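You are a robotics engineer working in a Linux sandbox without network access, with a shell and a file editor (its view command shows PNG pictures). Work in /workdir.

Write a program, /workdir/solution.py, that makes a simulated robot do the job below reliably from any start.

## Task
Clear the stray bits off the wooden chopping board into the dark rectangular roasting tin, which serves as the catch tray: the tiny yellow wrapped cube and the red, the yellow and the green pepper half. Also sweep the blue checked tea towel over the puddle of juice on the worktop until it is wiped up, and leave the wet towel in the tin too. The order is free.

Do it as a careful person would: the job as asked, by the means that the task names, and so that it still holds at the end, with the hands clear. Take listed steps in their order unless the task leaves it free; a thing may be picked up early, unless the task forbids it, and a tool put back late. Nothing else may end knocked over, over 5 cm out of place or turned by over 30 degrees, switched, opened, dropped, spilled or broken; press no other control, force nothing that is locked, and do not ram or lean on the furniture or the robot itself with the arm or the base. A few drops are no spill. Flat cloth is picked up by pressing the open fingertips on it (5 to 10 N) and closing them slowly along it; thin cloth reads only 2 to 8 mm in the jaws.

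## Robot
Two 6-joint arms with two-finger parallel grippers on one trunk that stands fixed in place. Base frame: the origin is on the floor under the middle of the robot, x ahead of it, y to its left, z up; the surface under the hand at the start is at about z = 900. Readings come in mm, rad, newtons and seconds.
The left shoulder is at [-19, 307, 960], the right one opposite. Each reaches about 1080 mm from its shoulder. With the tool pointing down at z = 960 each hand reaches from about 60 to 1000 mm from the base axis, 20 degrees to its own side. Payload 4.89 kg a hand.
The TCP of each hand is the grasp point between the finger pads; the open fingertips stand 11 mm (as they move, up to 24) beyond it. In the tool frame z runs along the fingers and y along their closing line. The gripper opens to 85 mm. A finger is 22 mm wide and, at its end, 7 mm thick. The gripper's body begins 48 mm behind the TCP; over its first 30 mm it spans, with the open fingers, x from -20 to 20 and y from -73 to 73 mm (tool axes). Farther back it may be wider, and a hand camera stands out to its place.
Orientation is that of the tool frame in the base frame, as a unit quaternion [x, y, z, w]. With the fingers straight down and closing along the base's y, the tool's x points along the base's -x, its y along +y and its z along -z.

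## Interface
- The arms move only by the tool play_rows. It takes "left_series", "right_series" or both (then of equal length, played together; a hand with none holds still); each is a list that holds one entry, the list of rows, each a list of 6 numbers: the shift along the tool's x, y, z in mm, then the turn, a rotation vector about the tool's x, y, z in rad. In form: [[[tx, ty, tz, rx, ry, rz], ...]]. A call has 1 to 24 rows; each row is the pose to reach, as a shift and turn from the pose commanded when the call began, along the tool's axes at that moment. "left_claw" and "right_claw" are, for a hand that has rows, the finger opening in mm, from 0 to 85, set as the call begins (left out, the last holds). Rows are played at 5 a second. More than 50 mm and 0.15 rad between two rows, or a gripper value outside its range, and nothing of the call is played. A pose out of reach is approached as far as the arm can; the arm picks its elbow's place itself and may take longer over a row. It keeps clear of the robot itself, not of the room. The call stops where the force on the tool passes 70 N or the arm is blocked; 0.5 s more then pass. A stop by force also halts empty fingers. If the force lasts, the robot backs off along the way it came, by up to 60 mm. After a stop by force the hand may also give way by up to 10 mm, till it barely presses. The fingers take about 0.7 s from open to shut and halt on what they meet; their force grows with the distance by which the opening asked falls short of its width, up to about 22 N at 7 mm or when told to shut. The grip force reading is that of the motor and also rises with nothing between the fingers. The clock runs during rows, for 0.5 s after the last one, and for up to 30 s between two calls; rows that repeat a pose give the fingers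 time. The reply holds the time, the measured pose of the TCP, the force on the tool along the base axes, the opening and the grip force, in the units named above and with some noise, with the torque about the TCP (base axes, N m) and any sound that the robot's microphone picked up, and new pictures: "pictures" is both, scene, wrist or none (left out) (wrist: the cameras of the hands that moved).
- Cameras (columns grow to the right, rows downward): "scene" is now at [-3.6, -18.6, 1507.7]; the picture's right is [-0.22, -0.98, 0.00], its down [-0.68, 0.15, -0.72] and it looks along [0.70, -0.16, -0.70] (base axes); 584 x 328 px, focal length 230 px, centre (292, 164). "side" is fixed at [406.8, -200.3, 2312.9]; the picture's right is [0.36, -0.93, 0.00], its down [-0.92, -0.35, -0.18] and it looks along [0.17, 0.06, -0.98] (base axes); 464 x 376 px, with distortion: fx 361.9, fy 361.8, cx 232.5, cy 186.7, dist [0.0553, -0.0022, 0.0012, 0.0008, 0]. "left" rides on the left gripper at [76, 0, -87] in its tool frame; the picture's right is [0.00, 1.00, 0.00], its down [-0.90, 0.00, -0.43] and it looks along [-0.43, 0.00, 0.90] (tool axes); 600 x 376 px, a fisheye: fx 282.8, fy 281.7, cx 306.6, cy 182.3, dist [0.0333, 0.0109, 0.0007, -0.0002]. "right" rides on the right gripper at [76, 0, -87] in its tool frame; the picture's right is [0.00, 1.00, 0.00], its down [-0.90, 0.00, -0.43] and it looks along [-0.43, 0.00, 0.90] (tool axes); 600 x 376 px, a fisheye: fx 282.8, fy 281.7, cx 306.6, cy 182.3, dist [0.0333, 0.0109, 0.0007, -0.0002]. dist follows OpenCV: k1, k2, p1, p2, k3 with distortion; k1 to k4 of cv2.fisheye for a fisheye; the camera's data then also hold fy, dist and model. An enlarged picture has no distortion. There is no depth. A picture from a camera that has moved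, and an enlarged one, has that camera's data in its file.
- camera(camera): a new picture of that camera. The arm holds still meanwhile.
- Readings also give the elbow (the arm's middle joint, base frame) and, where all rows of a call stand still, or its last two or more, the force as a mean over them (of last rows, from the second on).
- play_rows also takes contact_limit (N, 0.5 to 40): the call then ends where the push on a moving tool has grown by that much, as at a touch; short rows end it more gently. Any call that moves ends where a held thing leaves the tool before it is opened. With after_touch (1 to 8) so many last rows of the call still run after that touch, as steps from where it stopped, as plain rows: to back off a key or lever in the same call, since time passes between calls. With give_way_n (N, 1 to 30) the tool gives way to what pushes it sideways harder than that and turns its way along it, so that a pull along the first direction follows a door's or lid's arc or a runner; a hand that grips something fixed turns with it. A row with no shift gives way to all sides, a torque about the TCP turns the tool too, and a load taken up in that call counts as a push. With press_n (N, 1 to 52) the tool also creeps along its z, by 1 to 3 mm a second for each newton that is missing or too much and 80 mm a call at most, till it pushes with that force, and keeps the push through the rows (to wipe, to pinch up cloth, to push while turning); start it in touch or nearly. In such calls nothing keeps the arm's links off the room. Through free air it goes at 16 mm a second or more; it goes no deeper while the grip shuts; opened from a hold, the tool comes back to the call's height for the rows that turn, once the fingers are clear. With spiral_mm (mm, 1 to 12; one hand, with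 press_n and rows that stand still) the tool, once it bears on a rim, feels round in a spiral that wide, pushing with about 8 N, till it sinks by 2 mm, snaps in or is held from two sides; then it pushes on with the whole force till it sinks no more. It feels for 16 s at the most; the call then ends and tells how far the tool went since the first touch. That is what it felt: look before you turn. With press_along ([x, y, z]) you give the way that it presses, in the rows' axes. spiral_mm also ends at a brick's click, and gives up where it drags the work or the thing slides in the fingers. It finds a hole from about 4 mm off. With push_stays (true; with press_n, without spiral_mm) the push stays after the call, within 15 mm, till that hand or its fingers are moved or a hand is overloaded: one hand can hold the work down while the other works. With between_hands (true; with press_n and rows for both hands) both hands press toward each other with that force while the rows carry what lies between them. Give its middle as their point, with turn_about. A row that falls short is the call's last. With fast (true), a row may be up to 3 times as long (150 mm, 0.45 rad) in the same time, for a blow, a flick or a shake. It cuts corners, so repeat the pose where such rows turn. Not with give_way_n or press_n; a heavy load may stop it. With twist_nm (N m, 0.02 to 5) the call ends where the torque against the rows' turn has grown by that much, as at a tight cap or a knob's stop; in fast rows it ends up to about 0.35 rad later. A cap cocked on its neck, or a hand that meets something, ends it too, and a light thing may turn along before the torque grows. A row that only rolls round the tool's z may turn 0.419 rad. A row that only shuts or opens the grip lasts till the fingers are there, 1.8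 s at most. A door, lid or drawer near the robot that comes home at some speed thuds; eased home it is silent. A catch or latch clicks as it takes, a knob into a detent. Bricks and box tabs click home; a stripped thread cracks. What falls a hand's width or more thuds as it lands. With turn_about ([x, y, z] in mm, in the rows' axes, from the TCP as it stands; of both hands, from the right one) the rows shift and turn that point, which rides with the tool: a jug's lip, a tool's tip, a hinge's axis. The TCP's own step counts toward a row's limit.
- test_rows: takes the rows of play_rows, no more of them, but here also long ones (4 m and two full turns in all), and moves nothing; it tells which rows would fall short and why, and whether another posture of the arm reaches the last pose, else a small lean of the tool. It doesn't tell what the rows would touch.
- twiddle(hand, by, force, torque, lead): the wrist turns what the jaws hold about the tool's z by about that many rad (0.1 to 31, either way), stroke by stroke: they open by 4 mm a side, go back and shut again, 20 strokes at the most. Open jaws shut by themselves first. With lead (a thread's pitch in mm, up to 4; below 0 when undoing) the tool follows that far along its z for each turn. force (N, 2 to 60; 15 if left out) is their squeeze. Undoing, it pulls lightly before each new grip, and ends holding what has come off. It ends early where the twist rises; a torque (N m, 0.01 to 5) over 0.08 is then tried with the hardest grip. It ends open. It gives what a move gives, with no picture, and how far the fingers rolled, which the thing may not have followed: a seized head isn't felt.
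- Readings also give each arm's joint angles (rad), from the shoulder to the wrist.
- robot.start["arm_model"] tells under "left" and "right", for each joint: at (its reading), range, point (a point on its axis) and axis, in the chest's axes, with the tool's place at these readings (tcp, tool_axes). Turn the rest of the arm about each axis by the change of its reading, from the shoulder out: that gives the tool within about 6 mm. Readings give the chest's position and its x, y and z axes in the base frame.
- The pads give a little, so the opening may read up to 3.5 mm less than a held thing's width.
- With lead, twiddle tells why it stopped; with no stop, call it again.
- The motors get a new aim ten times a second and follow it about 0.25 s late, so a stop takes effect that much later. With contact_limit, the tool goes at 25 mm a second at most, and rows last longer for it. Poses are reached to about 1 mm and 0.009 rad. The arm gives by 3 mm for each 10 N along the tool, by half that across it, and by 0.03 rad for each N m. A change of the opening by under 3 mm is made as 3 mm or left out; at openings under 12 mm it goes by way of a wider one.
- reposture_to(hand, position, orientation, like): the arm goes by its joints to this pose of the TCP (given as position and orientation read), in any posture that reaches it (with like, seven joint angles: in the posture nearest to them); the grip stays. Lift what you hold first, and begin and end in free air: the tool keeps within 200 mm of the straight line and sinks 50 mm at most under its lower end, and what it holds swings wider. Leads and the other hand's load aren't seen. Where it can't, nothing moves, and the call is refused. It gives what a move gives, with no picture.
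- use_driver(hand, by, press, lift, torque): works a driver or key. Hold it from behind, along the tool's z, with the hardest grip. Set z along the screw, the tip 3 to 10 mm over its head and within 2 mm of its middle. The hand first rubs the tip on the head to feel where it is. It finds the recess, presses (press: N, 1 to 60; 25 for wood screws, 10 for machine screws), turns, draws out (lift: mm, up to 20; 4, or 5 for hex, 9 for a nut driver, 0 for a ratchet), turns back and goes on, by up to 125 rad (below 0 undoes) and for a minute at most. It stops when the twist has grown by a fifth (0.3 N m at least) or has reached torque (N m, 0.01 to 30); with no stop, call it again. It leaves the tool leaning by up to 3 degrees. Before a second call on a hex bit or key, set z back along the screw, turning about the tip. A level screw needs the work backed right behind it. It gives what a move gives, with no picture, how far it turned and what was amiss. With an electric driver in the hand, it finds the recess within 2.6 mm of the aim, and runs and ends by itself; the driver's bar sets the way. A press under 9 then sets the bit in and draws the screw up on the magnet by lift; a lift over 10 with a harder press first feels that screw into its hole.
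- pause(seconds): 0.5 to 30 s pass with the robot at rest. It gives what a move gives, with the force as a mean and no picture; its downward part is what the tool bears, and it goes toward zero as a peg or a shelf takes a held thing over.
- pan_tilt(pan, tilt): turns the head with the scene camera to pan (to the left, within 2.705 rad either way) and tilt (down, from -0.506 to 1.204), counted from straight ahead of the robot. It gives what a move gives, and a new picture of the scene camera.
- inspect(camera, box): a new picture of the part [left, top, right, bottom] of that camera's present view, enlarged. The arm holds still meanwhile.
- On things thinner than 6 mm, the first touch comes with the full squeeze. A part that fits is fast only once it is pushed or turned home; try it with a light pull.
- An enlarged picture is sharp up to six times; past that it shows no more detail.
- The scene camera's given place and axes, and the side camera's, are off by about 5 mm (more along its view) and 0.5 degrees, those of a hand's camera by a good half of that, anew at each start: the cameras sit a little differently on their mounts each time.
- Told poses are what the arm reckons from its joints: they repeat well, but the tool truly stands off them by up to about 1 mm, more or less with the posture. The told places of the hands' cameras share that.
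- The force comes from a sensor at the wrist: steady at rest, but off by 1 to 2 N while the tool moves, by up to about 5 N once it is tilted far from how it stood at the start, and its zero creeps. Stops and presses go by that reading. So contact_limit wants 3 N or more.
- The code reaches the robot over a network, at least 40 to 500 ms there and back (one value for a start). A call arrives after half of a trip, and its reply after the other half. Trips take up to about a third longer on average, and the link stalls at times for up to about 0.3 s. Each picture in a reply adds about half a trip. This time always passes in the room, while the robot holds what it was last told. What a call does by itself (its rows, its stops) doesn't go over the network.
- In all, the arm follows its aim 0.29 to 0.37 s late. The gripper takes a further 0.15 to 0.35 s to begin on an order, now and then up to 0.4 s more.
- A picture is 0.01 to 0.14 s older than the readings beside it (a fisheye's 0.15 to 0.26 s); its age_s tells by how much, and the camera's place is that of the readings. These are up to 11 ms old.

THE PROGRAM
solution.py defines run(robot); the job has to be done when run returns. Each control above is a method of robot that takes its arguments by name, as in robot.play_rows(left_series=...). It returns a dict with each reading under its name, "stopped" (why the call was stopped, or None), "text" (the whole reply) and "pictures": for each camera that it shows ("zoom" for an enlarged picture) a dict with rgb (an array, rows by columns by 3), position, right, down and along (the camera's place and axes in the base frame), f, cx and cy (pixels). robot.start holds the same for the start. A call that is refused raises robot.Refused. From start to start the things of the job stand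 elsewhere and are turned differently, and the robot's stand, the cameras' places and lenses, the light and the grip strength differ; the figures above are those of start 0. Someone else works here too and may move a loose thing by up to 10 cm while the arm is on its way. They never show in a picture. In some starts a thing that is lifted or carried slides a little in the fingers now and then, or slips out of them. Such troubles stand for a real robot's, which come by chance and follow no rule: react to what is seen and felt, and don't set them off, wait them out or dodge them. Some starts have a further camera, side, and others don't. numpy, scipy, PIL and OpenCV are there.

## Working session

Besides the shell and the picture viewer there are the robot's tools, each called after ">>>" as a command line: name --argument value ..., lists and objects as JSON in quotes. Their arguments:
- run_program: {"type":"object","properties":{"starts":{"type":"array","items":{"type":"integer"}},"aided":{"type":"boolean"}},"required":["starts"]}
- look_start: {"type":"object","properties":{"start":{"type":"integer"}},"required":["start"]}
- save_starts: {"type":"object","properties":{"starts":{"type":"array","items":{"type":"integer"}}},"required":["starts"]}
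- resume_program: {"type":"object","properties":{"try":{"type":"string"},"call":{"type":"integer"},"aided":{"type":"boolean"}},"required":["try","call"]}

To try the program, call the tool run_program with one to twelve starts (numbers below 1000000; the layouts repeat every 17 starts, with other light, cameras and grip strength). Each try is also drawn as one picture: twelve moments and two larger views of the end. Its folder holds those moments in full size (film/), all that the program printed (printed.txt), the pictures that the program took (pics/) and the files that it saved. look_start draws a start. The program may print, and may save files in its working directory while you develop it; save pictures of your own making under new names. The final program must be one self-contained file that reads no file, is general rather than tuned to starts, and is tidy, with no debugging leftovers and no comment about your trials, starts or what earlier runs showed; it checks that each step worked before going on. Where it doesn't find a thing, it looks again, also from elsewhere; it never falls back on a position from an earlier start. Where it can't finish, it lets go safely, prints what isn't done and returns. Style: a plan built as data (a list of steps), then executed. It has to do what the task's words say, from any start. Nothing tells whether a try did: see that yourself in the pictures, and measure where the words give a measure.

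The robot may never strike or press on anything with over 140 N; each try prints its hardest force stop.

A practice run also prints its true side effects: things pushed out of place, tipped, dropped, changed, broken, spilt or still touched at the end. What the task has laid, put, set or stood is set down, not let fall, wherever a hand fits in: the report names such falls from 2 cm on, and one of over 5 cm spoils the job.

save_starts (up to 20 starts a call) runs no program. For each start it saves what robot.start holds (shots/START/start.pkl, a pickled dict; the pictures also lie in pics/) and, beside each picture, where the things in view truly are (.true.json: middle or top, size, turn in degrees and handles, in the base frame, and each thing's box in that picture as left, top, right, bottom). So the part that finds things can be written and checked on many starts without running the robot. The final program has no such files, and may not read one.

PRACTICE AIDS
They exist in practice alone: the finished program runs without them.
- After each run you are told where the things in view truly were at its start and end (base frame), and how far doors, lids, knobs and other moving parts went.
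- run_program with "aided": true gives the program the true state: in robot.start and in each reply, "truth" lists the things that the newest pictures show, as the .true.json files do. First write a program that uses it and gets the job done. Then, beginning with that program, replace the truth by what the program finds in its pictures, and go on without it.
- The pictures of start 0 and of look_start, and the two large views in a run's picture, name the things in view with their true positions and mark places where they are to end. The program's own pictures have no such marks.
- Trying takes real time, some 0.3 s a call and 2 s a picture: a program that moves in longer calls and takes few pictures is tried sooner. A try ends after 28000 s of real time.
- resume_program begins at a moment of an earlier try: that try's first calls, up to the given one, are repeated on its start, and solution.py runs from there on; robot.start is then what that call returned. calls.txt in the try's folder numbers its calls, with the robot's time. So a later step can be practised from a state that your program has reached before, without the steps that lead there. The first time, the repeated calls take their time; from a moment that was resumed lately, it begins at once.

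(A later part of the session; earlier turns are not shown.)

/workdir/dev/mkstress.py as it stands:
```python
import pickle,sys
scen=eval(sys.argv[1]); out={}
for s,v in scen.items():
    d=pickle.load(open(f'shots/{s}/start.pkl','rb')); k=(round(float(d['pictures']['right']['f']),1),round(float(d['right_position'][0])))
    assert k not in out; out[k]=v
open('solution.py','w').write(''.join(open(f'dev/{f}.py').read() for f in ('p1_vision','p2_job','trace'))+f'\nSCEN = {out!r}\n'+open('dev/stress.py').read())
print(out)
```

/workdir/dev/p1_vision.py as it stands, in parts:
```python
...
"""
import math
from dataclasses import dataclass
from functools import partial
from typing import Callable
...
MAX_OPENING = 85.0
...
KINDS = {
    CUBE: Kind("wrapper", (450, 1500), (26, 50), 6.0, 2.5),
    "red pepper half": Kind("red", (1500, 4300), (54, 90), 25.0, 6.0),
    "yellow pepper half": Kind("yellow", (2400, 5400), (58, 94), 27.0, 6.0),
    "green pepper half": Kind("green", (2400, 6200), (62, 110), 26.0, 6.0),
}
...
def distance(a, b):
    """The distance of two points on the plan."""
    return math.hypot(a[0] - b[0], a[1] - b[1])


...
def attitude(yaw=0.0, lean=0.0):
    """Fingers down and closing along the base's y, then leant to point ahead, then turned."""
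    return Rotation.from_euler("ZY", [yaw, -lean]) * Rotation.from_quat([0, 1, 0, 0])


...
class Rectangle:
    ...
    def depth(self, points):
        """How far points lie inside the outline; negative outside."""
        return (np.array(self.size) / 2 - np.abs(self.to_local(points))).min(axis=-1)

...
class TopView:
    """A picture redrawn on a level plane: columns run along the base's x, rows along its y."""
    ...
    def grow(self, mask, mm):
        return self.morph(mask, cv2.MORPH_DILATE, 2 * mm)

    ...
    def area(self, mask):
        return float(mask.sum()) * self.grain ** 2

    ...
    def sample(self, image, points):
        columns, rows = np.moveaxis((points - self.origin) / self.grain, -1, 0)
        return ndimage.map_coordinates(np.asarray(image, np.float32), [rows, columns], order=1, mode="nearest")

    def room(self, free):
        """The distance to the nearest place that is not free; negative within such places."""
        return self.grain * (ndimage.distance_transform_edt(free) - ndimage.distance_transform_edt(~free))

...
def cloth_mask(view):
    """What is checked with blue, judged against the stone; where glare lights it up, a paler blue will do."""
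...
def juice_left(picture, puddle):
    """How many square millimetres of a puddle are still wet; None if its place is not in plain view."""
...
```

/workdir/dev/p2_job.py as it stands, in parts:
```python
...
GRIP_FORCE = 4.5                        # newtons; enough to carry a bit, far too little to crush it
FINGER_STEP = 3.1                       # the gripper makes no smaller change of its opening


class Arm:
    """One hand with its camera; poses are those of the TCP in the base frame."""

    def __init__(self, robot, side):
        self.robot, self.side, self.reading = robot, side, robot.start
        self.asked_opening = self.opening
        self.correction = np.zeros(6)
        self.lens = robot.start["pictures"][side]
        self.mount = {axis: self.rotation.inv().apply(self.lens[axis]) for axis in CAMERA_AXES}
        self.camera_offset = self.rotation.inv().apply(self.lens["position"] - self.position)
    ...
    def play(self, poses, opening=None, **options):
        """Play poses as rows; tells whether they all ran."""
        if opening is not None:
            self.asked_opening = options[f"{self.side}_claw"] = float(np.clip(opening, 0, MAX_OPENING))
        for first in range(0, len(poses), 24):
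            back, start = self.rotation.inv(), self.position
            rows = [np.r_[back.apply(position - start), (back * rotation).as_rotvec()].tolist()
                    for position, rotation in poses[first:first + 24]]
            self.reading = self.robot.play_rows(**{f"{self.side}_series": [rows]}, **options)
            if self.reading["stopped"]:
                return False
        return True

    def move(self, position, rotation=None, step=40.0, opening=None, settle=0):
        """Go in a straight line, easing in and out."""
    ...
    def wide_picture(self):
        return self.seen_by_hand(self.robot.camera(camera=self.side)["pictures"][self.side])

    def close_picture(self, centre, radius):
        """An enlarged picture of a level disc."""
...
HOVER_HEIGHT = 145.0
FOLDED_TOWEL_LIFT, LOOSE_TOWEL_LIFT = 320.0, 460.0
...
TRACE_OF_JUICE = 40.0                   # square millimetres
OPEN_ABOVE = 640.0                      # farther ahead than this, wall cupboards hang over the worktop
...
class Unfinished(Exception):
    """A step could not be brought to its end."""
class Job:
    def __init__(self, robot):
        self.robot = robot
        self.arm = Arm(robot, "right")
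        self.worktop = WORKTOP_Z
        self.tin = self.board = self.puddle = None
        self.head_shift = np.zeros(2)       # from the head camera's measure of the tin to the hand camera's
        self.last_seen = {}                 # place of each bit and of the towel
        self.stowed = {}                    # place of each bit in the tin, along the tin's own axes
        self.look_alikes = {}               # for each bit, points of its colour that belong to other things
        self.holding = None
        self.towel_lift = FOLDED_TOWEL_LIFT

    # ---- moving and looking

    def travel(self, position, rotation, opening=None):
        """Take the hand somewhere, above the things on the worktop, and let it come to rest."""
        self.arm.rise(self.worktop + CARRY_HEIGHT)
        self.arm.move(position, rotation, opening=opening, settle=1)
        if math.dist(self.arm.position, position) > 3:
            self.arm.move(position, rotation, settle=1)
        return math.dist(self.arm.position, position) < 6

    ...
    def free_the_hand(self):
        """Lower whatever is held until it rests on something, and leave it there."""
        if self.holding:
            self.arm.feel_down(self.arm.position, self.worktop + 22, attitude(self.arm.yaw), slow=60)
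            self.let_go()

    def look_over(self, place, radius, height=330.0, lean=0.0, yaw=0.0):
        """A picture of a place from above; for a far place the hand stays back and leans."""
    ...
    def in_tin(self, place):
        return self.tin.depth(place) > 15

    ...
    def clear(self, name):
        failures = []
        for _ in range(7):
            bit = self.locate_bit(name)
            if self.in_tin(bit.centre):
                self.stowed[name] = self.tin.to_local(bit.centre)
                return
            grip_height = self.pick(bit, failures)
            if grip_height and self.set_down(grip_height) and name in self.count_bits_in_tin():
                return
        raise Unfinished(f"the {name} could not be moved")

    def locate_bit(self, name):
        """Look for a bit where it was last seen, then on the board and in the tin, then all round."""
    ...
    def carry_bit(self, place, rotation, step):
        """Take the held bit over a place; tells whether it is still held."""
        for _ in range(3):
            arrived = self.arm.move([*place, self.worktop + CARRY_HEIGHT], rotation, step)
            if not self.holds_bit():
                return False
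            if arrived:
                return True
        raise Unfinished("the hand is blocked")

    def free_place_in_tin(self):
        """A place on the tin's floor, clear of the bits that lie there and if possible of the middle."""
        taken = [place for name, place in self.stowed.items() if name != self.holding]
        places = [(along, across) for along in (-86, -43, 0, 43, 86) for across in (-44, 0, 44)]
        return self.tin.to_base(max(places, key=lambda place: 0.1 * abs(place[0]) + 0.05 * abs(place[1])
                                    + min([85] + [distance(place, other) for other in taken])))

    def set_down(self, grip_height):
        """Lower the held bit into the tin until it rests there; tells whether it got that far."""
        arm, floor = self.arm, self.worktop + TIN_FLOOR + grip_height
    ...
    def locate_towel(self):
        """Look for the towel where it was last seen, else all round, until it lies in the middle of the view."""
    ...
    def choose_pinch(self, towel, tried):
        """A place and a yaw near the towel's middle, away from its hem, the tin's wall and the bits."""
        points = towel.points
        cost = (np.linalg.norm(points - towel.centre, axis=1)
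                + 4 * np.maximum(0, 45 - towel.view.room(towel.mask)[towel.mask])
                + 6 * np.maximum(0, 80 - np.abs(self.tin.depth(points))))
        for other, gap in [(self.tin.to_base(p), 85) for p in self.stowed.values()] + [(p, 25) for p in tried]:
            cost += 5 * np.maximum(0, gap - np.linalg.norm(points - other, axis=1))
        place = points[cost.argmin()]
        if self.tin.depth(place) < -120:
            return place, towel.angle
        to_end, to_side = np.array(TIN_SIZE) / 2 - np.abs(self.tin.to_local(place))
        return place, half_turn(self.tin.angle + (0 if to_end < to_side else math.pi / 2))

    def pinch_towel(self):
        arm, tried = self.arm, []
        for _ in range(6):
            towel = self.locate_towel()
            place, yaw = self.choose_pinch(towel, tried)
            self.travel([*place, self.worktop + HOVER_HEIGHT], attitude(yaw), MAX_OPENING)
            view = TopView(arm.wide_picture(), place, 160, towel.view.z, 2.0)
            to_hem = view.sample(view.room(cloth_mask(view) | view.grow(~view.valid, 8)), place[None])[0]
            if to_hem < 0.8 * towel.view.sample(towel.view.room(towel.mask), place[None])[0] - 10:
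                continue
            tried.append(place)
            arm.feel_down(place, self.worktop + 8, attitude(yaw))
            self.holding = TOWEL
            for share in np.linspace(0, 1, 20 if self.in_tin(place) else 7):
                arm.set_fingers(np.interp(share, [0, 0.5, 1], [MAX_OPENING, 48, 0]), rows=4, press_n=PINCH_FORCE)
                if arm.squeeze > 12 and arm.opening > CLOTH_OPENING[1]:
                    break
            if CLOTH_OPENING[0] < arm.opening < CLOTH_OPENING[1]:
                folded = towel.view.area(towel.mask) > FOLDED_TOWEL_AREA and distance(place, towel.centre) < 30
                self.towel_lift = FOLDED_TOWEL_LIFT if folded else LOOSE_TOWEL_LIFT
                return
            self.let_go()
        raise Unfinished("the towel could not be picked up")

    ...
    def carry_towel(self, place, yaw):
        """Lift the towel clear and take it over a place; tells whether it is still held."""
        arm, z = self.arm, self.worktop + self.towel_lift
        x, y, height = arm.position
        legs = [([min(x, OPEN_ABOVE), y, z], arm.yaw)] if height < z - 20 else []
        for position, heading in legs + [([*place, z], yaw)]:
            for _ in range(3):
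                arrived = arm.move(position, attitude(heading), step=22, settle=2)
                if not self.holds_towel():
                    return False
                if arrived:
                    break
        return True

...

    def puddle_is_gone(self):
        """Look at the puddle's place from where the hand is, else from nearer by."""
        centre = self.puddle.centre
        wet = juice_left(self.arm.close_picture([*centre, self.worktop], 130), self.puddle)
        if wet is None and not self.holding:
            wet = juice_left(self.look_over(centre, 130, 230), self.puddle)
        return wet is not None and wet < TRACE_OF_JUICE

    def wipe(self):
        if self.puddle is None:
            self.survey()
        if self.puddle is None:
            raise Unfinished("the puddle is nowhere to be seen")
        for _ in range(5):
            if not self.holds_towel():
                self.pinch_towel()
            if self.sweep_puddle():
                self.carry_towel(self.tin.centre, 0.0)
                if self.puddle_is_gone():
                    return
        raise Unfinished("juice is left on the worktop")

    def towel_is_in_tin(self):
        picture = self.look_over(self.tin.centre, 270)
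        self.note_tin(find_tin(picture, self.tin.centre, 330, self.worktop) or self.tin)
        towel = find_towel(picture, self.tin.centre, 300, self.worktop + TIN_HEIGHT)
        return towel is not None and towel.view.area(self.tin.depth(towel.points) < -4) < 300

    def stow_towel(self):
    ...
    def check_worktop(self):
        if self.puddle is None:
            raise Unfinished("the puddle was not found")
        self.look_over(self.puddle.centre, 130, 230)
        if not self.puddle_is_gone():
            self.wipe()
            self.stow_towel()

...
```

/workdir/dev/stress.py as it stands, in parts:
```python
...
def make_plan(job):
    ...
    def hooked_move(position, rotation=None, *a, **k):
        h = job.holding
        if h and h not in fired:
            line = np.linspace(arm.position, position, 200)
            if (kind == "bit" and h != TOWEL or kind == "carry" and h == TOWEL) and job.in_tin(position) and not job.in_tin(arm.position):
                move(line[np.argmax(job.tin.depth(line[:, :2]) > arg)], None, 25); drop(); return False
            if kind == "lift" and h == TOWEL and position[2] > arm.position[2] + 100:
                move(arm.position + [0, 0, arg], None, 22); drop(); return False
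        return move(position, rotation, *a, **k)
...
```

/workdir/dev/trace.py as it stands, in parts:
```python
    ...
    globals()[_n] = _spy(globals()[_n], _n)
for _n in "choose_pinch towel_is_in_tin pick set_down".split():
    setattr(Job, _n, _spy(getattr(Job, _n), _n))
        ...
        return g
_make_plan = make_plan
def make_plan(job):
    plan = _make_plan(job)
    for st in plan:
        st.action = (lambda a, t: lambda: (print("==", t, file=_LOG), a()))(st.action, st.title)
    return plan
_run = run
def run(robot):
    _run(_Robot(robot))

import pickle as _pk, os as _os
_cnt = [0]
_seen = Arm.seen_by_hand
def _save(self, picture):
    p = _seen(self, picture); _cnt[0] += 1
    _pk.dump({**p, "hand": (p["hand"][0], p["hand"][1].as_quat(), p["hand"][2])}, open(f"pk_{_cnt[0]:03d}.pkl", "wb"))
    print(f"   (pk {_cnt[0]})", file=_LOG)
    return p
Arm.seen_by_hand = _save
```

View /workdir/dev/v.png

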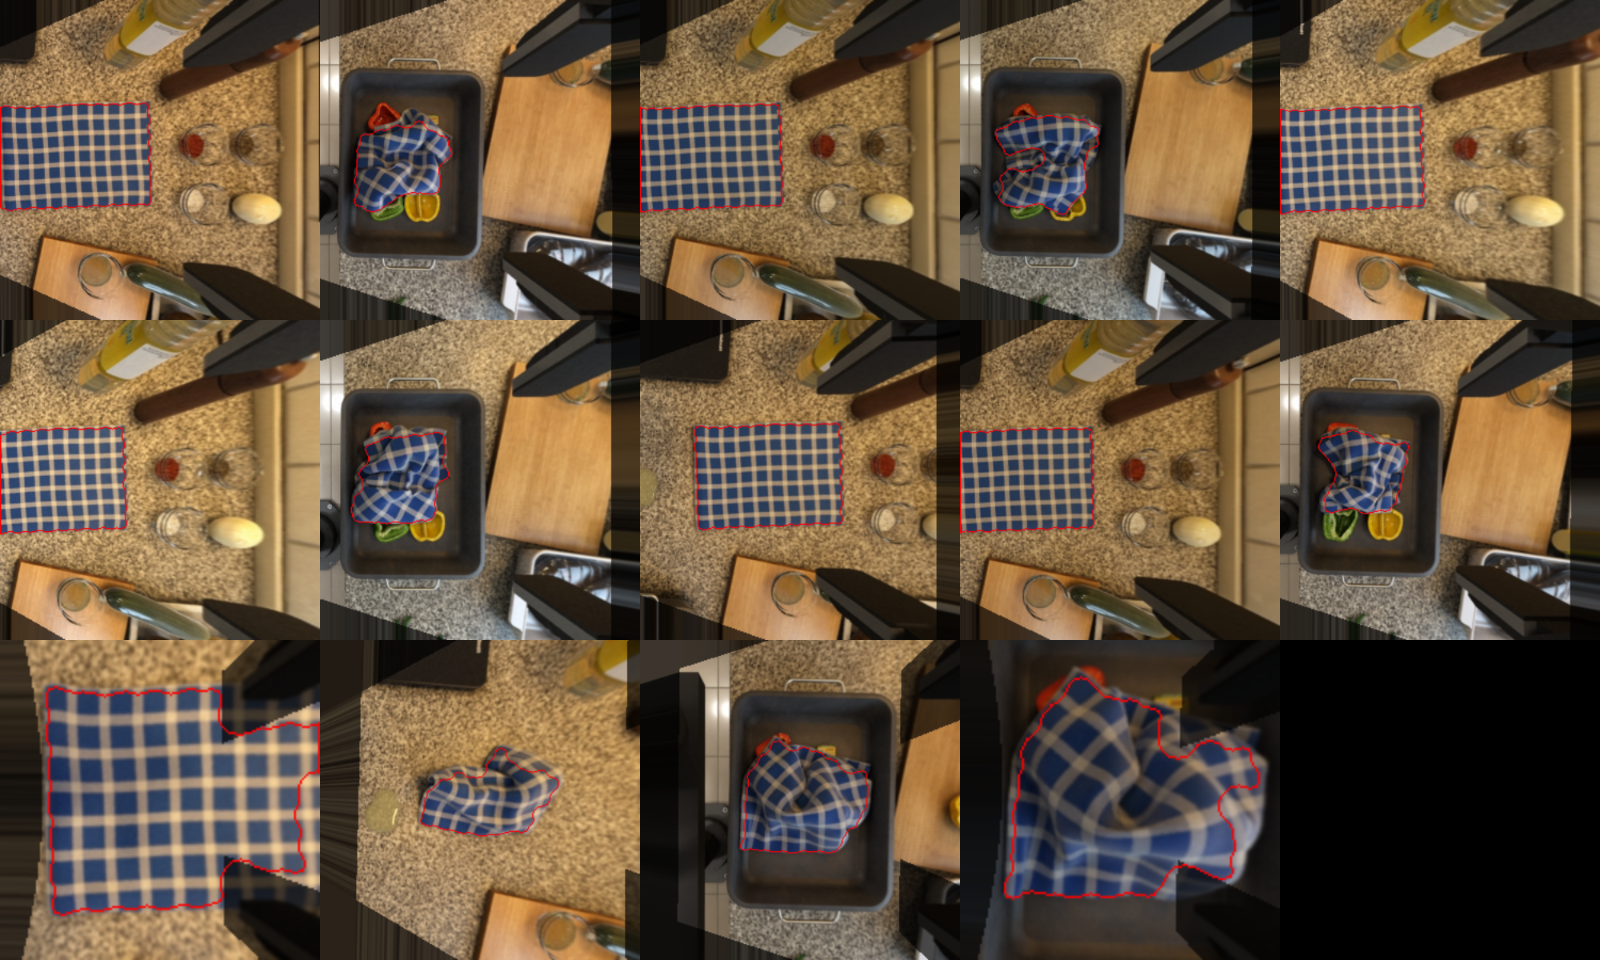

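```bash
cd /workdir && cut -c1-170 runs/012_start13/trace.txt | sed -n '175,250p'; cat runs/012_start13/printed.txt | head; grep -h "choose_pinch\|find_towel" runs/010_start4*/trace.txt
```

```text
   (pk 23)
   # find_towel -> Patch([657.0, -770.0], a19484) 
   # choose_pinch -> [[694.0, -745.0], 0.11] 
103 t 248.9 [694.7, -744.4, 1045.0] yaw 6 F [-0.3, -0.3, 0.6] op 85.0 g 0.0 {'claw': 85.0}  
104 camera {'camera': 'right'}
   (pk 24)
105 t 255.2 [694.0, -745.1, 922.1] yaw 6 F [0.4, -0.1, 2.7] op 85.0 g 0.1 {'contact': 4} stopped in row 10 (right hand): TOUCH 
106 t 256.8 [693.8, -746.4, 920.2] yaw 6 F [0.6, -0.4, 5.1] op 85.4 g 0.7 {'press': 7.0, 'claw': 85.0}  
107 t 258.9 [693.5, -745.8, 923.0] yaw 6 F [0.5, -1.4, 7.1] op 72.5 g 3.7 {'press': 7.0, 'claw': 72.7}  
108 t 261.1 [693.6, -746.2, 926.2] yaw 6 F [0.3, -2.1, 6.7] op 60.1 g 3.2 {'press': 7.0, 'claw': 60.3}  
109 t 263.5 [693.7, -746.2, 928.5] yaw 7 F [-0.6, -1.3, 7.3] op 48.4 g 3.6 {'press': 7.0, 'claw': 48.0}  
110 t 265.6 [693.6, -746.2, 930.7] yaw 7 F [1.0, -0.8, 7.6] op 31.2 g 6.0 {'press': 7.0, 'claw': 32.0}  
111 t 268.0 [693.4, -746.1, 933.2] yaw 7 F [1.0, -0.9, 6.4] op 19.1 g 16.8 {'press': 7.0, 'claw': 16.0}  
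112 t 269.9 [693.9, -746.5, 934.6] yaw 7 F [0.6, -0.4, 6.6] op 14.4 g 33.6 {'press': 7.0, 'claw': 0.0}  
113 camera {'camera': 'scene'}
   # find_tin -> Rect([411.0, -302.0], 87) 
114 t 273.5 [526.6, -778.2, 936.4] yaw 7 F [2.2, 0.4, 6.1] op 13.7 g 30.9 {'press': 6.0}  
115 t 275.8 [410.1, -778.7, 937.3] yaw 7 F [2.0, 0.0, 5.3] op 13.7 g 30.6 {'press': 6.0}  
116 t 278.2 [523.9, -752.9, 936.0] yaw 7 F [-1.8, -1.0, 5.7] op 13.7 g 31.1 {'press': 6.0}  
117 t 280.5 [412.2, -751.9, 936.5] yaw 7 F [1.4, -0.7, 6.0] op 13.7 g 30.9 {'press': 6.0}  
118 t 282.9 [525.1, -725.7, 936.4] yaw 7 F [-1.5, -1.2, 5.1] op 13.7 g 30.7 {'press': 6.0}  
119 t 285.2 [411.0, -724.2, 936.4] yaw 7 F [2.3, -0.2, 6.9] op 13.7 g 30.9 {'press': 6.0}  
120 t 287.6 [524.6, -779.7, 936.3] yaw 7 F [-2.2, -0.2, 5.1] op 13.7 g 30.5 {'press': 6.0}  
121 t 293.1 [523.2, -778.6, 1357.3] yaw 7 F [0.3, -0.3, -0.8] op 12.9 g 27.8   
122 t 294.1 [524.3, -779.2, 1360.1] yaw 7 F [-0.3, -0.5, -0.8] op 12.9 g 28.6   
123 t 299.8 [411.8, -318.2, 1361.1] yaw 0 F [-0.1, -1.0, -0.7] op 12.9 g 27.6   
124 t 301.3 [406.9, -297.0, 1360.4] yaw 0 F [-0.1, -0.6, -0.5] op 12.9 g 27.7   
125 inspect {'camera': 'right', 'box': [71, 75, 157, 181]}
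   (pk 25)
   # juice_left -> 0.00 
126 t 305.6 [406.2, -296.8, 1359.5] yaw 87 F [0.3, -0.5, -0.5] op 12.1 g 25.2   
127 camera {'camera': 'scene'}
   # find_tin -> Rect([411.0, -302.0], 88) 
128 t 311.3 [405.9, -295.9, 1030.8] yaw 87 F [0.2, -0.7, -0.4] op 12.1 g 25.2   
129 t 315.8 [405.6, -296.6, 954.4] yaw 87 F [0.0, 0.0, 2.1] op 12.1 g 24.4 {'contact': 4} stopped in row 9 (right hand): TOUCH 
130 t 317.9 [405.3, -296.5, 954.1] yaw 87 F [0.1, -0.2, 0.3] op 60.5 g 0.0 {'claw': 60.0}  
131 t 320.1 [405.1, -296.5, 1019.4] yaw 87 F [0.4, -0.3, -0.1] op 60.8 g 0.2   
132 t 322.2 [405.6, -296.5, 1120.8] yaw 87 F [0.1, -0.1, -0.2] op 60.8 g 0.0   
133 t 326.2 [405.7, -296.5, 1249.4] yaw 0 F [0.1, -0.2, 0.1] op 85.0 g 0.0 {'claw': 85.0}  
134 inspect {'camera': 'right', 'box': [142, 0, 471, 251]}
   (pk 26)
   # find_tin -> Rect([406.0, -297.0], 88) 
   # find_towel -> Patch([407.0, -324.0], a15744) 
   # towel_is_in_tin -> True 
== withdraw the hand
135 t 328.1 [406.0, -296.5, 1249.7] yaw 0 F [0.3, -0.2, -0.2] op 85.0 g 0.0 {'claw': 85.0}  
scenario nowipe 0
Not done: wipe up the puddle (row 1 steps farther than a row can; nothing moved); lay the towel in the tin (row 1 steps farther than a row can; nothing moved)
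   # find_towel -> Patch([607.0, -655.0], a28304) 
   # find_towel -> Patch([666.0, -665.0], a59300) 
   # find_towel -> Patch([685.0, -677.0], a68712) 
   # choose_pinch -> [[684.0, -677.0], -0.04] 
   # find_towel -> Patch([369.0, -254.0], a21084) 
   # find_towel -> Patch([626.0, -653.0], a27780) 
   # find_towel -> Patch([677.0, -669.0], a62284) 
   # find_towel -> Patch([685.0, -677.0], a67848) 
   # choose_pinch -> [[685.0, -677.0], -0.04] 
   # find_towel -> Patch([377.0, -252.0], a25196) 
   # find_towel -> Patch([623.0, -790.0], a15940) 
   # find_towel -> Patch([693.0, -776.0], a48716) 
   # find_towel -> Patch([731.0, -777.0], a65740) 
   # find_towel -> Patch([733.0, -777.0], a67164) 
   # choose_pinch -> [[733.0, -777.0], -0.04] 
   # find_towel -> Patch([413.0, -358.0], a22536) 
   # find_towel -> Patch([577.0, -669.0], a23468) 
   # find_towel -> Patch([682.0, -676.0], a66320) 
   # find_towel -> Patch([682.0, -677.0], a66924) 
   # choose_pinch -> [[682.0, -678.0], -0.04] 
   # find_towel -> Patch([377.0, -271.0], a17840) 
```

```bash
cd /workdir && python - <<'EOF'
s=open('dev/p2_job.py').read()
def rep(a,b):
    global s
    assert s.count(a)==1,(s.count(a),a)
    s=s.replace(a,b)
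rep('''FINGER_STEP = 3.1                       # the gripper makes no smaller change of its opening

''','''FINGER_STEP = 3.1                       # the gripper makes no smaller change of its opening
RIGHT_SHOULDER = np.array([-19.0, -307.0, 960.0])
SHOULDER_TO_WRIST, WRIST_TO_TCP = 970.0, 210.0


def within_reach(places, z):
    """Places drawn toward the right shoulder until the hand can point down on them from a height."""
    radius = math.sqrt(SHOULDER_TO_WRIST ** 2 - (z + WRIST_TO_TCP - RIGHT_SHOULDER[2]) ** 2)
    offsets = np.asarray(places, float) - RIGHT_SHOULDER[:2]
    return RIGHT_SHOULDER[:2] + offsets / np.maximum(1, np.linalg.norm(offsets, axis=-1, keepdims=True) / radius)

''')
rep('''            self.reading = self.robot.play_rows(**{f"{self.side}_series": [rows]}, **options)
''','''            if math.hypot(*rows[0][:3]) > 49 or math.hypot(*rows[0][3:]) > 0.148:
                return False
            self.reading = self.robot.play_rows(**{f"{self.side}_series": [rows]}, **options)
''')
rep('''"""Play poses as rows; tells whether they all ran."""''','''"""Play poses as rows; tells whether they all ran, with the arm keeping up."""''')
rep('''        self.towel_lift = FOLDED_TOWEL_LIFT

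''','''        self.towel_lift = FOLDED_TOWEL_LIFT
        self.worktop_dry = self.towel_stowed = False

''')
rep('''        failures = []
        for _ in range(7):
            bit = self.locate_bit(name)''','''        failures = []
        self.stowed.pop(name, None)
        for _ in range(7):
            bit = self.locate_bit(name)''')
rep('''"""A place and a yaw near the towel's middle, away from its hem, the tin's wall and the bits."""''','''"""A place in reach near the towel's middle, away from its hem, the tin's wall and the bits; and a yaw."""''')
rep('''        cost = (np.linalg.norm(points - towel.centre, axis=1)
''','''        cost = (np.linalg.norm(points - towel.centre, axis=1)
                + 8 * np.linalg.norm(points - within_reach(points, self.worktop + HOVER_HEIGHT), axis=1)
''')
old=s[s.index("    def pinch_towel(self):"):s.index("            tried.append(place)")]
rep(old,'''    def towel_still_lies(self, towel, place):
        """Whether, seen from the hovering hand, the hem is about as far from a place as it was."""
        view = TopView(self.arm.wide_picture(), place, 240, towel.view.z, 2.0)
        to_hem = view.sample(view.room(cloth_mask(view) | view.grow(~view.valid, 8)), place[None])[0]
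        return to_hem > 0.8 * towel.view.sample(towel.view.room(towel.mask), place[None])[0] - 10

    def pinch_towel(self):
        arm, tried, towel = self.arm, [], None
        self.towel_stowed = False
        for _ in range(7):
            before, towel = towel, self.locate_towel()
            seen_twice = before is not None and distance(before.centre, towel.centre) < 20
            place, yaw = self.choose_pinch(towel, tried)
            self.travel([*place, self.worktop + HOVER_HEIGHT], attitude(yaw), MAX_OPENING)
            if not (seen_twice or self.towel_still_lies(towel, place)):
                continue
''')
rep('''        legs = [([min(x, OPEN_ABOVE), y, z], arm.yaw)] if height < z - 20 else []
        for position, heading in legs + [([*place, z], yaw)]:
            for _ in range(3):
                arrived = arm.move(position, attitude(heading), step=22, settle=2)
''','''        legs = [((min(x, OPEN_ABOVE), y), arm.yaw)] if height < z - 20 else []
        for goal, heading in legs + [(place, yaw)]:
            for _ in range(3):
                arrived = arm.move([*within_reach(goal, z), z], attitude(heading), step=22, settle=2)
''')
old=s[s.index("    def puddle_is_gone(self):"):s.index("    def wipe(self):")]
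rep(old,'''    def puddle_is_gone(self):
        """Look at the puddle's place: from near by, or with the towel in hand from where the hand is."""
        centre = [*self.puddle.centre, self.worktop]
        picture = self.arm.close_picture(centre, 130) if self.holding else self.look_over(centre, 130, 230)
        wet = juice_left(picture, self.puddle)
        self.worktop_dry = wet is not None and wet < TRACE_OF_JUICE
        return self.worktop_dry

''')
rep('''        return towel is not None and towel.view.area(self.tin.depth(towel.points) < -4) < 300
''','''        self.towel_stowed = towel is not None and towel.view.area(self.tin.depth(towel.points) < -4) < 300
        return self.towel_stowed
''')
rep('''        self.look_over(self.puddle.centre, 130, 230)
        if not self.puddle_is_gone():
''','''        if not self.puddle_is_gone():
''')
rep('''            raise Unfinished("the hand is blocked")


@dataclass
class Step:''','''            raise Unfinished("the hand is blocked")

    def left_to_do(self):
        """The parts of the job that no picture has shown done."""
        seen = {f"the {name} in the tin": name in self.stowed for name in KINDS}
        seen.update({"the puddle wiped up": self.worktop_dry, "the towel in the tin": self.towel_stowed})
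        return [part for part, done in seen.items() if not done]


@dataclass
class Step:''')
old=s[s.index("def run(robot):"):]
rep(old,'''def run(robot):
    job = Job(robot)
    for step in make_plan(job):
        try:
            step.action()
        except Exception as trouble:
            print(f"Could not {step.title}: {trouble}")
            with suppress(robot.Refused):
                job.free_the_hand()
            if step.essential:
                break
    undone = job.left_to_do()
    print("Not done: " + "; ".join(undone) if undone else "The job is done.")
''')
open('dev/p2_job.py','w').write(s)
s=open('dev/p1_vision.py').read()
rep("import math\n","import math\nfrom contextlib import suppress\n")
open('dev/p1_vision.py','w').write(s)
s=open('dev/stress.py').read()
rep("job.in_tin(position) and not job.in_tin(arm.position)","job.in_tin(position[:2]) and not job.in_tin(arm.position[:2])")
open('dev/stress.py','w').write(s)
s=open('dev/trace.py').read()
rep('"choose_pinch towel_is_in_tin','"choose_pinch towel_still_lies towel_is_in_tin')
rep('''        st.action = (lambda a, t: lambda: (print("==", t, file=_LOG), a()))(st.action, st.title)''','''        st.action = functools.partial(_step, st.action, st.title)''')
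rep('''_make_plan = make_plan
''','''def _step(action, title):
    import traceback
    print("==", title, file=_LOG)
    try: action()
    except Exception:
        traceback.print_exc(file=_LOG); raise
_make_plan = make_plan
''')
open('dev/trace.py','w').write(s)
EOF
python dev/mkstress.py "{2:('bit',-55),3:('bit',-25),4:('bit',-3),5:('carry',-10),10:('carry',-110),18:('nowipe',0),35:('nowipe',1)}" && python -c "import ast;ast.parse(open('solution.py').read())" && python -m pyflakes solution.py 2>/dev/null | head
```

```text
{(282.8, 464): ('bit', -55), (282.8, 438): ('bit', -25), (282.8, 407): ('bit', -3), (282.8, 439): ('carry', -10), (282.8, 522): ('carry', -110), (282.8, 467): ('nowipe', 0), (282.8, 397): ('nowipe', 1)}
```

>>> run_program --starts '[2,3,4,5,10,18,35]'

```text
start 2: the program ran to its end; ended at 402 s after 213 calls; force stops 0; side effects: none; picture: runs/013_start2/film.png
truly, at the start (base frame, mm): green pepper half middle [769.0, -227.0, 936.0], turned 174.0 degrees; roasting tin middle [390.0, -200.0, 932.0], turned -90.0 degrees; red pepper half middle [635.0, -250.0, 934.0], turned 135.0 degrees; yellow pepper half middle [588.0, -153.0, 933.0], turned 2.0 degrees; stock cube middle [644.0, -343.0, 923.0], turned 73.0 degrees; tea towel middle [690.0, -632.0, 903.0], its own corners [[853.0, -752.0, 901.0], [851.0, -747.0, 903.0], [844.0, -748.0, 904.0], [840.0, -747.0, 906.0]], 26% lying open; spring onion middle [380.0, 198.0, 904.0], turned -90.0 degrees; spring onion middle [452.0, 247.0, 904.0], turned -90.0 degrees; spring onion middle [425.0, 314.0, 905.0], turned -90.0 degrees; oil bowl middle [717.0, -394.0, 937.0], turned -90.0 degrees; chopping board middle [698.0, -250.0, 909.0], turned -78.0 degrees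; sea bream middle [712.0, -2.0, 920.0]; sea bream middle [725.0, 90.0, 919.0]
truly, at the end (base frame, mm): green pepper half middle [354.0, -118.0, 922.0], turned -84.0 degrees; roasting tin middle [385.0, -200.0, 932.0], turned -90.0 degrees; red pepper half middle [360.0, -279.0, 920.0], turned 138.0 degrees; yellow pepper half middle [432.0, -115.0, 919.0], turned 0.0 degrees; stock cube middle [423.0, -289.0, 909.0], turned 62.0 degrees; tea towel middle [690.0, -632.0, 903.0], its own corners [[853.0, -752.0, 901.0], [851.0, -747.0, 903.0], [844.0, -748.0, 904.0], [840.0, -747.0, 906.0]], 26% lying open; spring onion middle [425.0, 314.0, 905.0], turned -90.0 degrees; spring onion middle [452.0, 247.0, 904.0], turned -90.0 degrees; spring onion middle [380.0, 198.0, 904.0], turned -90.0 degrees; teaspoon middle [410.0, 500.0, 907.0], turned -82.0 degrees
truly, parts that move: kitchen scale tare button slides from 0 (shut) to 2 (open) mm: -0 at the start, -0 to -0 on the way, -0 at the end; right middle cupboard door turns from 0 (shut) to 108 (open) degrees: 0 at the start, 0 to 0 on the way, 0 at the end
scenario bit -55
Not done: the puddle wiped up; the towel in the tin

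start 3: the program ran to its end; ended at 578 s after 256 calls; force stops 0; side effects: none; picture: runs/013_start3/film.png
truly, at the start (base frame, mm): green pepper half middle [767.0, -295.0, 936.0], turned -148.0 degrees; roasting tin middle [390.0, -250.0, 932.0], turned -90.0 degrees; red pepper half middle [625.0, -319.0, 934.0], turned 31.0 degrees; yellow pepper half middle [593.0, -198.0, 933.0], turned -86.0 degrees; stock cube middle [644.0, -439.0, 923.0], turned 101.0 degrees; tea towel middle [690.0, -682.0, 903.0], its own corners [[853.0, -802.0, 901.0], [851.0, -797.0, 903.0], [844.0, -798.0, 904.0], [840.0, -797.0, 906.0]], 26% lying open; spring onion middle [380.0, 148.0, 904.0], turned -90.0 degrees; spring onion middle [452.0, 197.0, 904.0], turned -90.0 degrees; spring onion middle [425.0, 264.0, 905.0], turned -90.0 degrees; oil bowl middle [717.0, -444.0, 937.0], turned -90.0 degrees; chopping board middle [698.0, -300.0, 909.0], turned -78.0 degrees; sea bream middle [725.0, 40.0, 919.0]; sea bream middle [712.0, -52.0, 920.0]
truly, at the end (base frame, mm): green pepper half middle [328.0, -172.0, 922.0], turned -152.0 degrees; roasting tin middle [395.0, -252.0, 932.0], turned -88.0 degrees; red pepper half middle [545.0, -267.0, 923.0], turned 96.0 degrees; yellow pepper half middle [433.0, -169.0, 919.0], turned -113.0 degrees; stock cube middle [426.0, -341.0, 909.0], turned 92.0 degrees; tea towel middle [690.0, -682.0, 903.0], its own corners [[853.0, -802.0, 901.0], [851.0, -797.0, 903.0], [844.0, -798.0, 904.0], [840.0, -797.0, 906.0]], 26% lying open; chopping board middle [698.0, -300.0, 909.0], turned -78.0 degrees; spring onion middle [425.0, 264.0, 905.0], turned -90.0 degrees; oil bowl middle [717.0, -444.0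, 937.0], turned -90.0 degrees; teaspoon middle [410.0, 450.0, 907.0], turned -82.0 degrees; spring onion middle [452.0, 197.0, 904.0], turned -90.0 degrees; spring onion middle [380.0, 148.0, 904.0], turned -90.0 degrees; sea bream middle [712.0, -52.0, 920.0]; pastry brush middle [490.0, 470.0, 906.0], turned -75.0 degrees; lemon juice bottle middle [841.0, -124.0, 946.0], turned -79.0 degrees
truly, parts that move: kitchen scale tare button slides from 0 (shut) to 2 (open) mm: -0 at the start, -0 to -0 on the way, -0 at the end; right middle cupboard door turns from 0 (shut) to 108 (open) degrees: 0 at the start, 0 to 0 on the way, 0 at the end
scenario bit -25
Could not put the red pepper half in the tin: the red pepper half could not be moved
Could not see that all the bits lie in the tin: the red pepper half could not be moved
Not done: the red pepper half in the tin; the puddle wiped up; the towel in the tin

start 4: the program ran to its end; ended at 596 s after 298 calls; force stops 0; side effects: none; picture: runs/013_start4/film.png
truly, at the start (base frame, mm): green pepper half middle [767.0, -295.0, 936.0], turned -148.0 degrees; roasting tin middle [390.0, -250.0, 932.0], turned -90.0 degrees; red pepper half middle [617.0, -335.0, 934.0], turned -97.0 degrees; yellow pepper half middle [681.0, -179.0, 933.0], turned -90.0 degrees; stock cube middle [578.0, -242.0, 923.0], turned 17.0 degrees; tea towel middle [690.0, -682.0, 903.0], its own corners [[853.0, -802.0, 901.0], [851.0, -797.0, 903.0], [844.0, -798.0, 904.0], [840.0, -797.0, 906.0]], 26% lying open; spring onion middle [380.0, 148.0, 904.0], turned -90.0 degrees; spring onion middle [452.0, 197.0, 904.0], turned -90.0 degrees; sea bream middle [712.0, -52.0, 920.0]; sea bream middle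 [725.0, 40.0, 919.0]; spring onion middle [425.0, 264.0, 905.0], turned -90.0 degrees; baking dish middle [745.0, -4.0, 931.0], turned -82.0 degrees; top sea bream middle [787.0, -24.0, 928.0]; lemon juice bottle middle [841.0, -124.0, 946.0], turned -79.0 degrees
truly, at the end (base frame, mm): green pepper half middle [538.0, -225.0, 927.0], turned -137.0 degrees; roasting tin middle [389.0, -252.0, 932.0], turned -90.0 degrees; red pepper half middle [446.0, -336.0, 920.0], turned -132.0 degrees; yellow pepper half middle [353.0, -343.0, 919.0], turned -12.0 degrees; stock cube middle [486.0, -286.0, 920.0], turned -78.0 degrees; tea towel middle [690.0, -682.0, 903.0], its own corners [[853.0, -802.0, 901.0], [851.0, -797.0, 903.0], [844.0, -798.0, 904.0], [840.0, -797.0, 906.0]], 26% lying open; chopping board middle [698.0, -300.0, 909.0], turned -78.0 degrees; spring onion middle [425.0, 264.0, 905.0], turned -90.0 degrees; sea bream middle [712.0, -52.0, 920.0]; teaspoon middle [410.0, 450.0, 907.0], turned -82.0 degrees; spring onion middle [452.0, 197.0, 904.0], turned -90.0 degrees; spring onion middle [380.0, 148.0, 904.0], turned -90.0 degrees; oil bowl middle [717.0, -444.0, 937.0], turned -90.0 degrees; lemon juice bottle middle [841.0, -124.0, 946.0], turned -79.0 degrees; pastry brush middle [490.0, 470.0, 906.0], turned -75.0 degrees; baking dish middle [745.0, -4.0, 931.0], turned -82.0 degrees
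truly, parts that move: kitchen scale tare button slides from 0 (shut) to 2 (open) mm: -0 at the start, -0 to -0 on the way, -0 at the end; right middle cupboard door turns from 0 (shut) to 108 (open) degrees: 0 at the start, 0 to 0 on the way, 0 at the end
scenario bit -3
Could not put the yellow cube in the tin: the yellow cube could not be moved
Could not put the green pepper half in the tin: the green pepper half could not be moved
Could not see that all the bits lie in the tin: the green pepper half could not be moved
Not done: the green pepper half in the tin; the puddle wiped up; the towel in the tin

start 5: the program ran to its end; ended at 239 s after 96 calls; force stops 0; side effects: none; picture: runs/013_start5/film.png
truly, at the start (base frame, mm): green pepper half middle [767.0, -295.0, 936.0], turned -148.0 degrees; roasting tin middle [390.0, -250.0, 932.0], turned -90.0 degrees; red pepper half middle [621.0, -319.0, 934.0], turned 145.0 degrees; yellow pepper half middle [681.0, -179.0, 933.0], turned -90.0 degrees; stock cube middle [630.0, -485.0, 923.0], turned 109.0 degrees; tea towel middle [690.0, -682.0, 903.0], its own corners [[853.0, -802.0, 901.0], [851.0, -797.0, 903.0], [844.0, -798.0, 904.0], [840.0, -797.0, 906.0]], 26% lying open; chopping board middle [698.0, -300.0, 909.0], turned -78.0 degrees; spring onion middle [380.0, 148.0, 904.0], turned -90.0 degrees; oil bowl middle [717.0, -444.0, 937.0], turned -90.0 degrees; spring onion middle [452.0, 197.0, 904.0], turned -90.0 degrees; spring onion middle [425.0, 264.0, 905.0], turned -90.0 degrees
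truly, at the end (base frame, mm): green pepper half middle [767.0, -295.0, 936.0], turned -148.0 degrees; roasting tin middle [395.0, -252.0, 932.0], turned -88.0 degrees; red pepper half middle [431.0, -336.0, 920.0], turned 151.0 degrees; yellow pepper half middle [681.0, -179.0, 933.0], turned -90.0 degrees; stock cube middle [630.0, -485.0, 923.0], turned 109.0 degrees; tea towel middle [395.0, -292.0, 938.0], its own corners [[327.0, -218.0, 905.0], [387.0, -312.0, 936.0], [371.0, -303.0, 928.0], [361.0, -228.0, 908.0]], 12% lying open; spring onion middle [425.0, 264.0, 905.0], turned -90.0 degrees; teaspoon middle [410.0, 450.0, 907.0], turned -82.0 degrees; spring onion middle [452.0, 197.0, 904.0], turned -90.0 degrees; spring onion middle [380.0, 148.0, 904.0], turned -90.0 degrees; pastry brush middle [490.0, 470.0, 906.0], turned -75.0 degrees
truly, parts that move: kitchen scale tare button slides from 0 (shut) to 2 (open) mm: -0 at the start, -0 to -0 on the way, -0 at the end; right middle cupboard door turns from 0 (shut) to 108 (open) degrees: 0 at the start, 0 to 0 on the way, 0 at the end; top pan unit pan drawer slides from 0 (shut) to 475 (open) mm: 0 at the start, 0 to 0 on the way, 0 at the end
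scenario carry -10
Not done: the yellow cube in the tin; the yellow pepper half in the tin; the green pepper half in the tin

start 10: the program ran to its end; ended at 214 s after 102 calls; force stops 0; side effects: none; picture: runs/013_start10/film.png
truly, at the start (base frame, mm): green pepper half middle [767.0, -245.0, 936.0], turned -148.0 degrees; roasting tin middle [369.0, -293.0, 932.0], turned -89.0 degrees; red pepper half middle [626.0, -223.0, 934.0], turned -46.0 degrees; yellow pepper half middle [681.0, -129.0, 933.0], turned -90.0 degrees; stock cube middle [620.0, -358.0, 923.0], turned -131.0 degrees; tea towel middle [690.0, -632.0, 903.0], its own corners [[853.0, -752.0, 901.0], [851.0, -747.0, 903.0], [844.0, -748.0, 904.0], [839.0, -748.0, 906.0]], 26% lying open; spring onion middle [380.0, 198.0, 904.0], turned -90.0 degrees; spring onion middle [452.0, 247.0, 904.0], turned -90.0 degrees; oil bowl middle [717.0, -394.0, 937.0], turned -90.0 degrees; spring onion middle [425.0, 314.0, 905.0], turned -90.0 degrees; sea bream middle [712.0, -2.0, 920.0]; chopping board middle [698.0, -250.0, 909.0], turned -78.0 degrees; sea bream middle [725.0, 90.0, 919.0]
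truly, at the end (base frame, mm): green pepper half middle [767.0, -245.0, 936.0], turned -148.0 degrees; roasting tin middle [390.0, -301.0, 932.0], turned -85.0 degrees; red pepper half middle [426.0, -379.0, 920.0], turned -107.0 degrees; yellow pepper half middle [681.0, -129.0, 933.0], turned -90.0 degrees; stock cube middle [620.0, -358.0, 923.0], turned -131.0 degrees; tea towel middle [370.0, -291.0, 931.0], its own corners [[371.0, -265.0, 905.0], [323.0, -238.0, 905.0], [316.0, -227.0, 905.0], [270.0, -227.0, 907.0]], 11% lying open; spring onion middle [425.0, 314.0, 905.0], turned -90.0 degrees; spring onion middle [452.0, 247.0, 904.0], turned -90.0 degrees; spring onion middle [380.0, 198.0, 904.0], turned -90.0 degrees; teaspoon middle [410.0, 500.0, 907.0], turned -82.0 degrees
truly, parts that move: kitchen scale tare button slides from 0 (shut) to 2 (open) mm: -0 at the start, -0 to -0 on the way, -0 at the end; right middle cupboard door turns from 0 (shut) to 108 (open) degrees: 0 at the start, 0 to 0 on the way, 0 at the end; top pan unit pan drawer slides from 0 (shut) to 475 (open) mm: 0 at the start, 0 to 0 on the way, 0 at the end
scenario carry -110
Not done: the yellow cube in the tin; the yellow pepper half in the tin; the green pepper half in the tin

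start 18: the program ran to its end; ended at 230 s after 102 calls; force stops 0; side effects: none; picture: runs/013_start18/film.png
truly, at the start (base frame, mm): green pepper half middle [776.0, -237.0, 936.0], turned 97.0 degrees; roasting tin middle [390.0, -250.0, 932.0], turned -90.0 degrees; red pepper half middle [681.0, -309.0, 934.0], turned -97.0 degrees; yellow pepper half middle [681.0, -179.0, 933.0], turned -90.0 degrees; stock cube middle [612.0, -167.0, 923.0], turned -97.0 degrees; tea towel middle [690.0, -682.0, 903.0], its own corners [[853.0, -802.0, 901.0], [851.0, -797.0, 903.0], [844.0, -798.0, 904.0], [840.0, -797.0, 906.0]], 26% lying open; spring onion middle [380.0, 148.0, 904.0], turned -90.0 degrees; chopping board middle [698.0, -300.0, 909.0], turned -78.0 degrees; spring onion middle [452.0, 197.0, 904.0], turned -90.0 degrees; oil bowl middle [717.0, -444.0, 937.0], turned -90.0 degrees; spring onion middle [425.0, 264.0, 905.0], turned -90.0 degrees; sea bream middle [712.0, -52.0, 920.0]
truly, at the end (base frame, mm): green pepper half middle [776.0, -237.0, 936.0], turned 97.0 degrees; roasting tin middle [394.0, -252.0, 932.0], turned -89.0 degrees; red pepper half middle [338.0, -339.0, 920.0], turned -113.0 degrees; yellow pepper half middle [681.0, -179.0, 933.0], turned -90.0 degrees; stock cube middle [434.0, -341.0, 909.0], turned -89.0 degrees; tea towel middle [391.0, -246.0, 929.0], its own corners [[388.0, -189.0, 905.0], [409.0, -94.0, 907.0], [414.0, -96.0, 908.0], [420.0, -98.0, 908.0]], 11% lying open; spring onion middle [425.0, 264.0, 905.0], turned -90.0 degrees; teaspoon middle [410.0, 450.0, 907.0], turned -82.0 degrees; spring onion middle [452.0, 197.0, 904.0], turned -90.0 degrees; spring onion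 middle [380.0, 148.0, 904.0], turned -90.0 degrees; pastry brush middle [490.0, 470.0, 906.0], turned -75.0 degrees
truly, parts that move: kitchen scale tare button slides from 0 (shut) to 2 (open) mm: -0 at the start, -0 to -0 on the way, -0 at the end; right middle cupboard door turns from 0 (shut) to 108 (open) degrees: 0 at the start, 0 to 0 on the way, 0 at the end; top pan unit pan drawer slides from 0 (shut) to 475 (open) mm: 0 at the start, 0 to 0 on the way, 0 at the end
scenario nowipe 0
Not done: the yellow pepper half in the tin; the green pepper half in the tin

start 35: the program ran to its end; ended at 344 s after 135 calls; force stops 0; side effects: none; picture: runs/013_start35/film.png
truly, at the start (base frame, mm): green pepper half middle [776.0, -237.0, 936.0], turned 97.0 degrees; roasting tin middle [390.0, -250.0, 932.0], turned -90.0 degrees; red pepper half middle [680.0, -310.0, 934.0], turned -97.0 degrees; yellow pepper half middle [681.0, -179.0, 933.0], turned -90.0 degrees; stock cube middle [612.0, -167.0, 923.0], turned -97.0 degrees; tea towel middle [690.0, -682.0, 903.0], its own corners [[853.0, -802.0, 901.0], [851.0, -797.0, 903.0], [844.0, -798.0, 904.0], [839.0, -798.0, 906.0]], 26% lying open; spring onion middle [380.0, 148.0, 904.0], turned -90.0 degrees; spring onion middle [452.0, 197.0, 904.0], turned -90.0 degrees; spring onion middle [425.0, 264.0, 905.0], turned -90.0 degrees
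truly, at the end (base frame, mm): green pepper half middle [776.0, -238.0, 936.0], turned 97.0 degrees; roasting tin middle [395.0, -252.0, 932.0], turned -88.0 degrees; red pepper half middle [342.0, -340.0, 920.0], turned -110.0 degrees; yellow pepper half middle [681.0, -179.0, 933.0], turned -90.0 degrees; stock cube middle [436.0, -342.0, 909.0], turned -92.0 degrees; tea towel middle [386.0, -262.0, 933.0], its own corners [[390.0, -178.0, 905.0], [431.0, -202.0, 915.0], [433.0, -196.0, 905.0], [467.0, -162.0, 908.0]], 12% lying open; spring onion middle [425.0, 264.0, 905.0], turned -90.0 degrees; teaspoon middle [410.0, 450.0, 907.0], turned -82.0 degrees; spring onion middle [452.0, 197.0, 904.0], turned -90.0 degrees; spring onion middle [380.0, 148.0, 904.0], turned -90.0 degrees; pastry brush middle [490.0, 470.0, 906.0], turned -75.0 degrees
truly, parts that move: kitchen scale tare button slides from 0 (shut) to 2 (open) mm: -0 at the start, -0 to -0 on the way, -0 at the end; right middle cupboard door turns from 0 (shut) to 108 (open) degrees: 0 at the start, 0 to 0 on the way, 0 at the end; top pan unit pan drawer slides from 0 (shut) to 475 (open) mm: 0 at the start, 0 to 0 on the way, 0 at the end
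scenario nowipe 1
Not done: the yellow pepper half in the tin; the green pepper half in the tin
```

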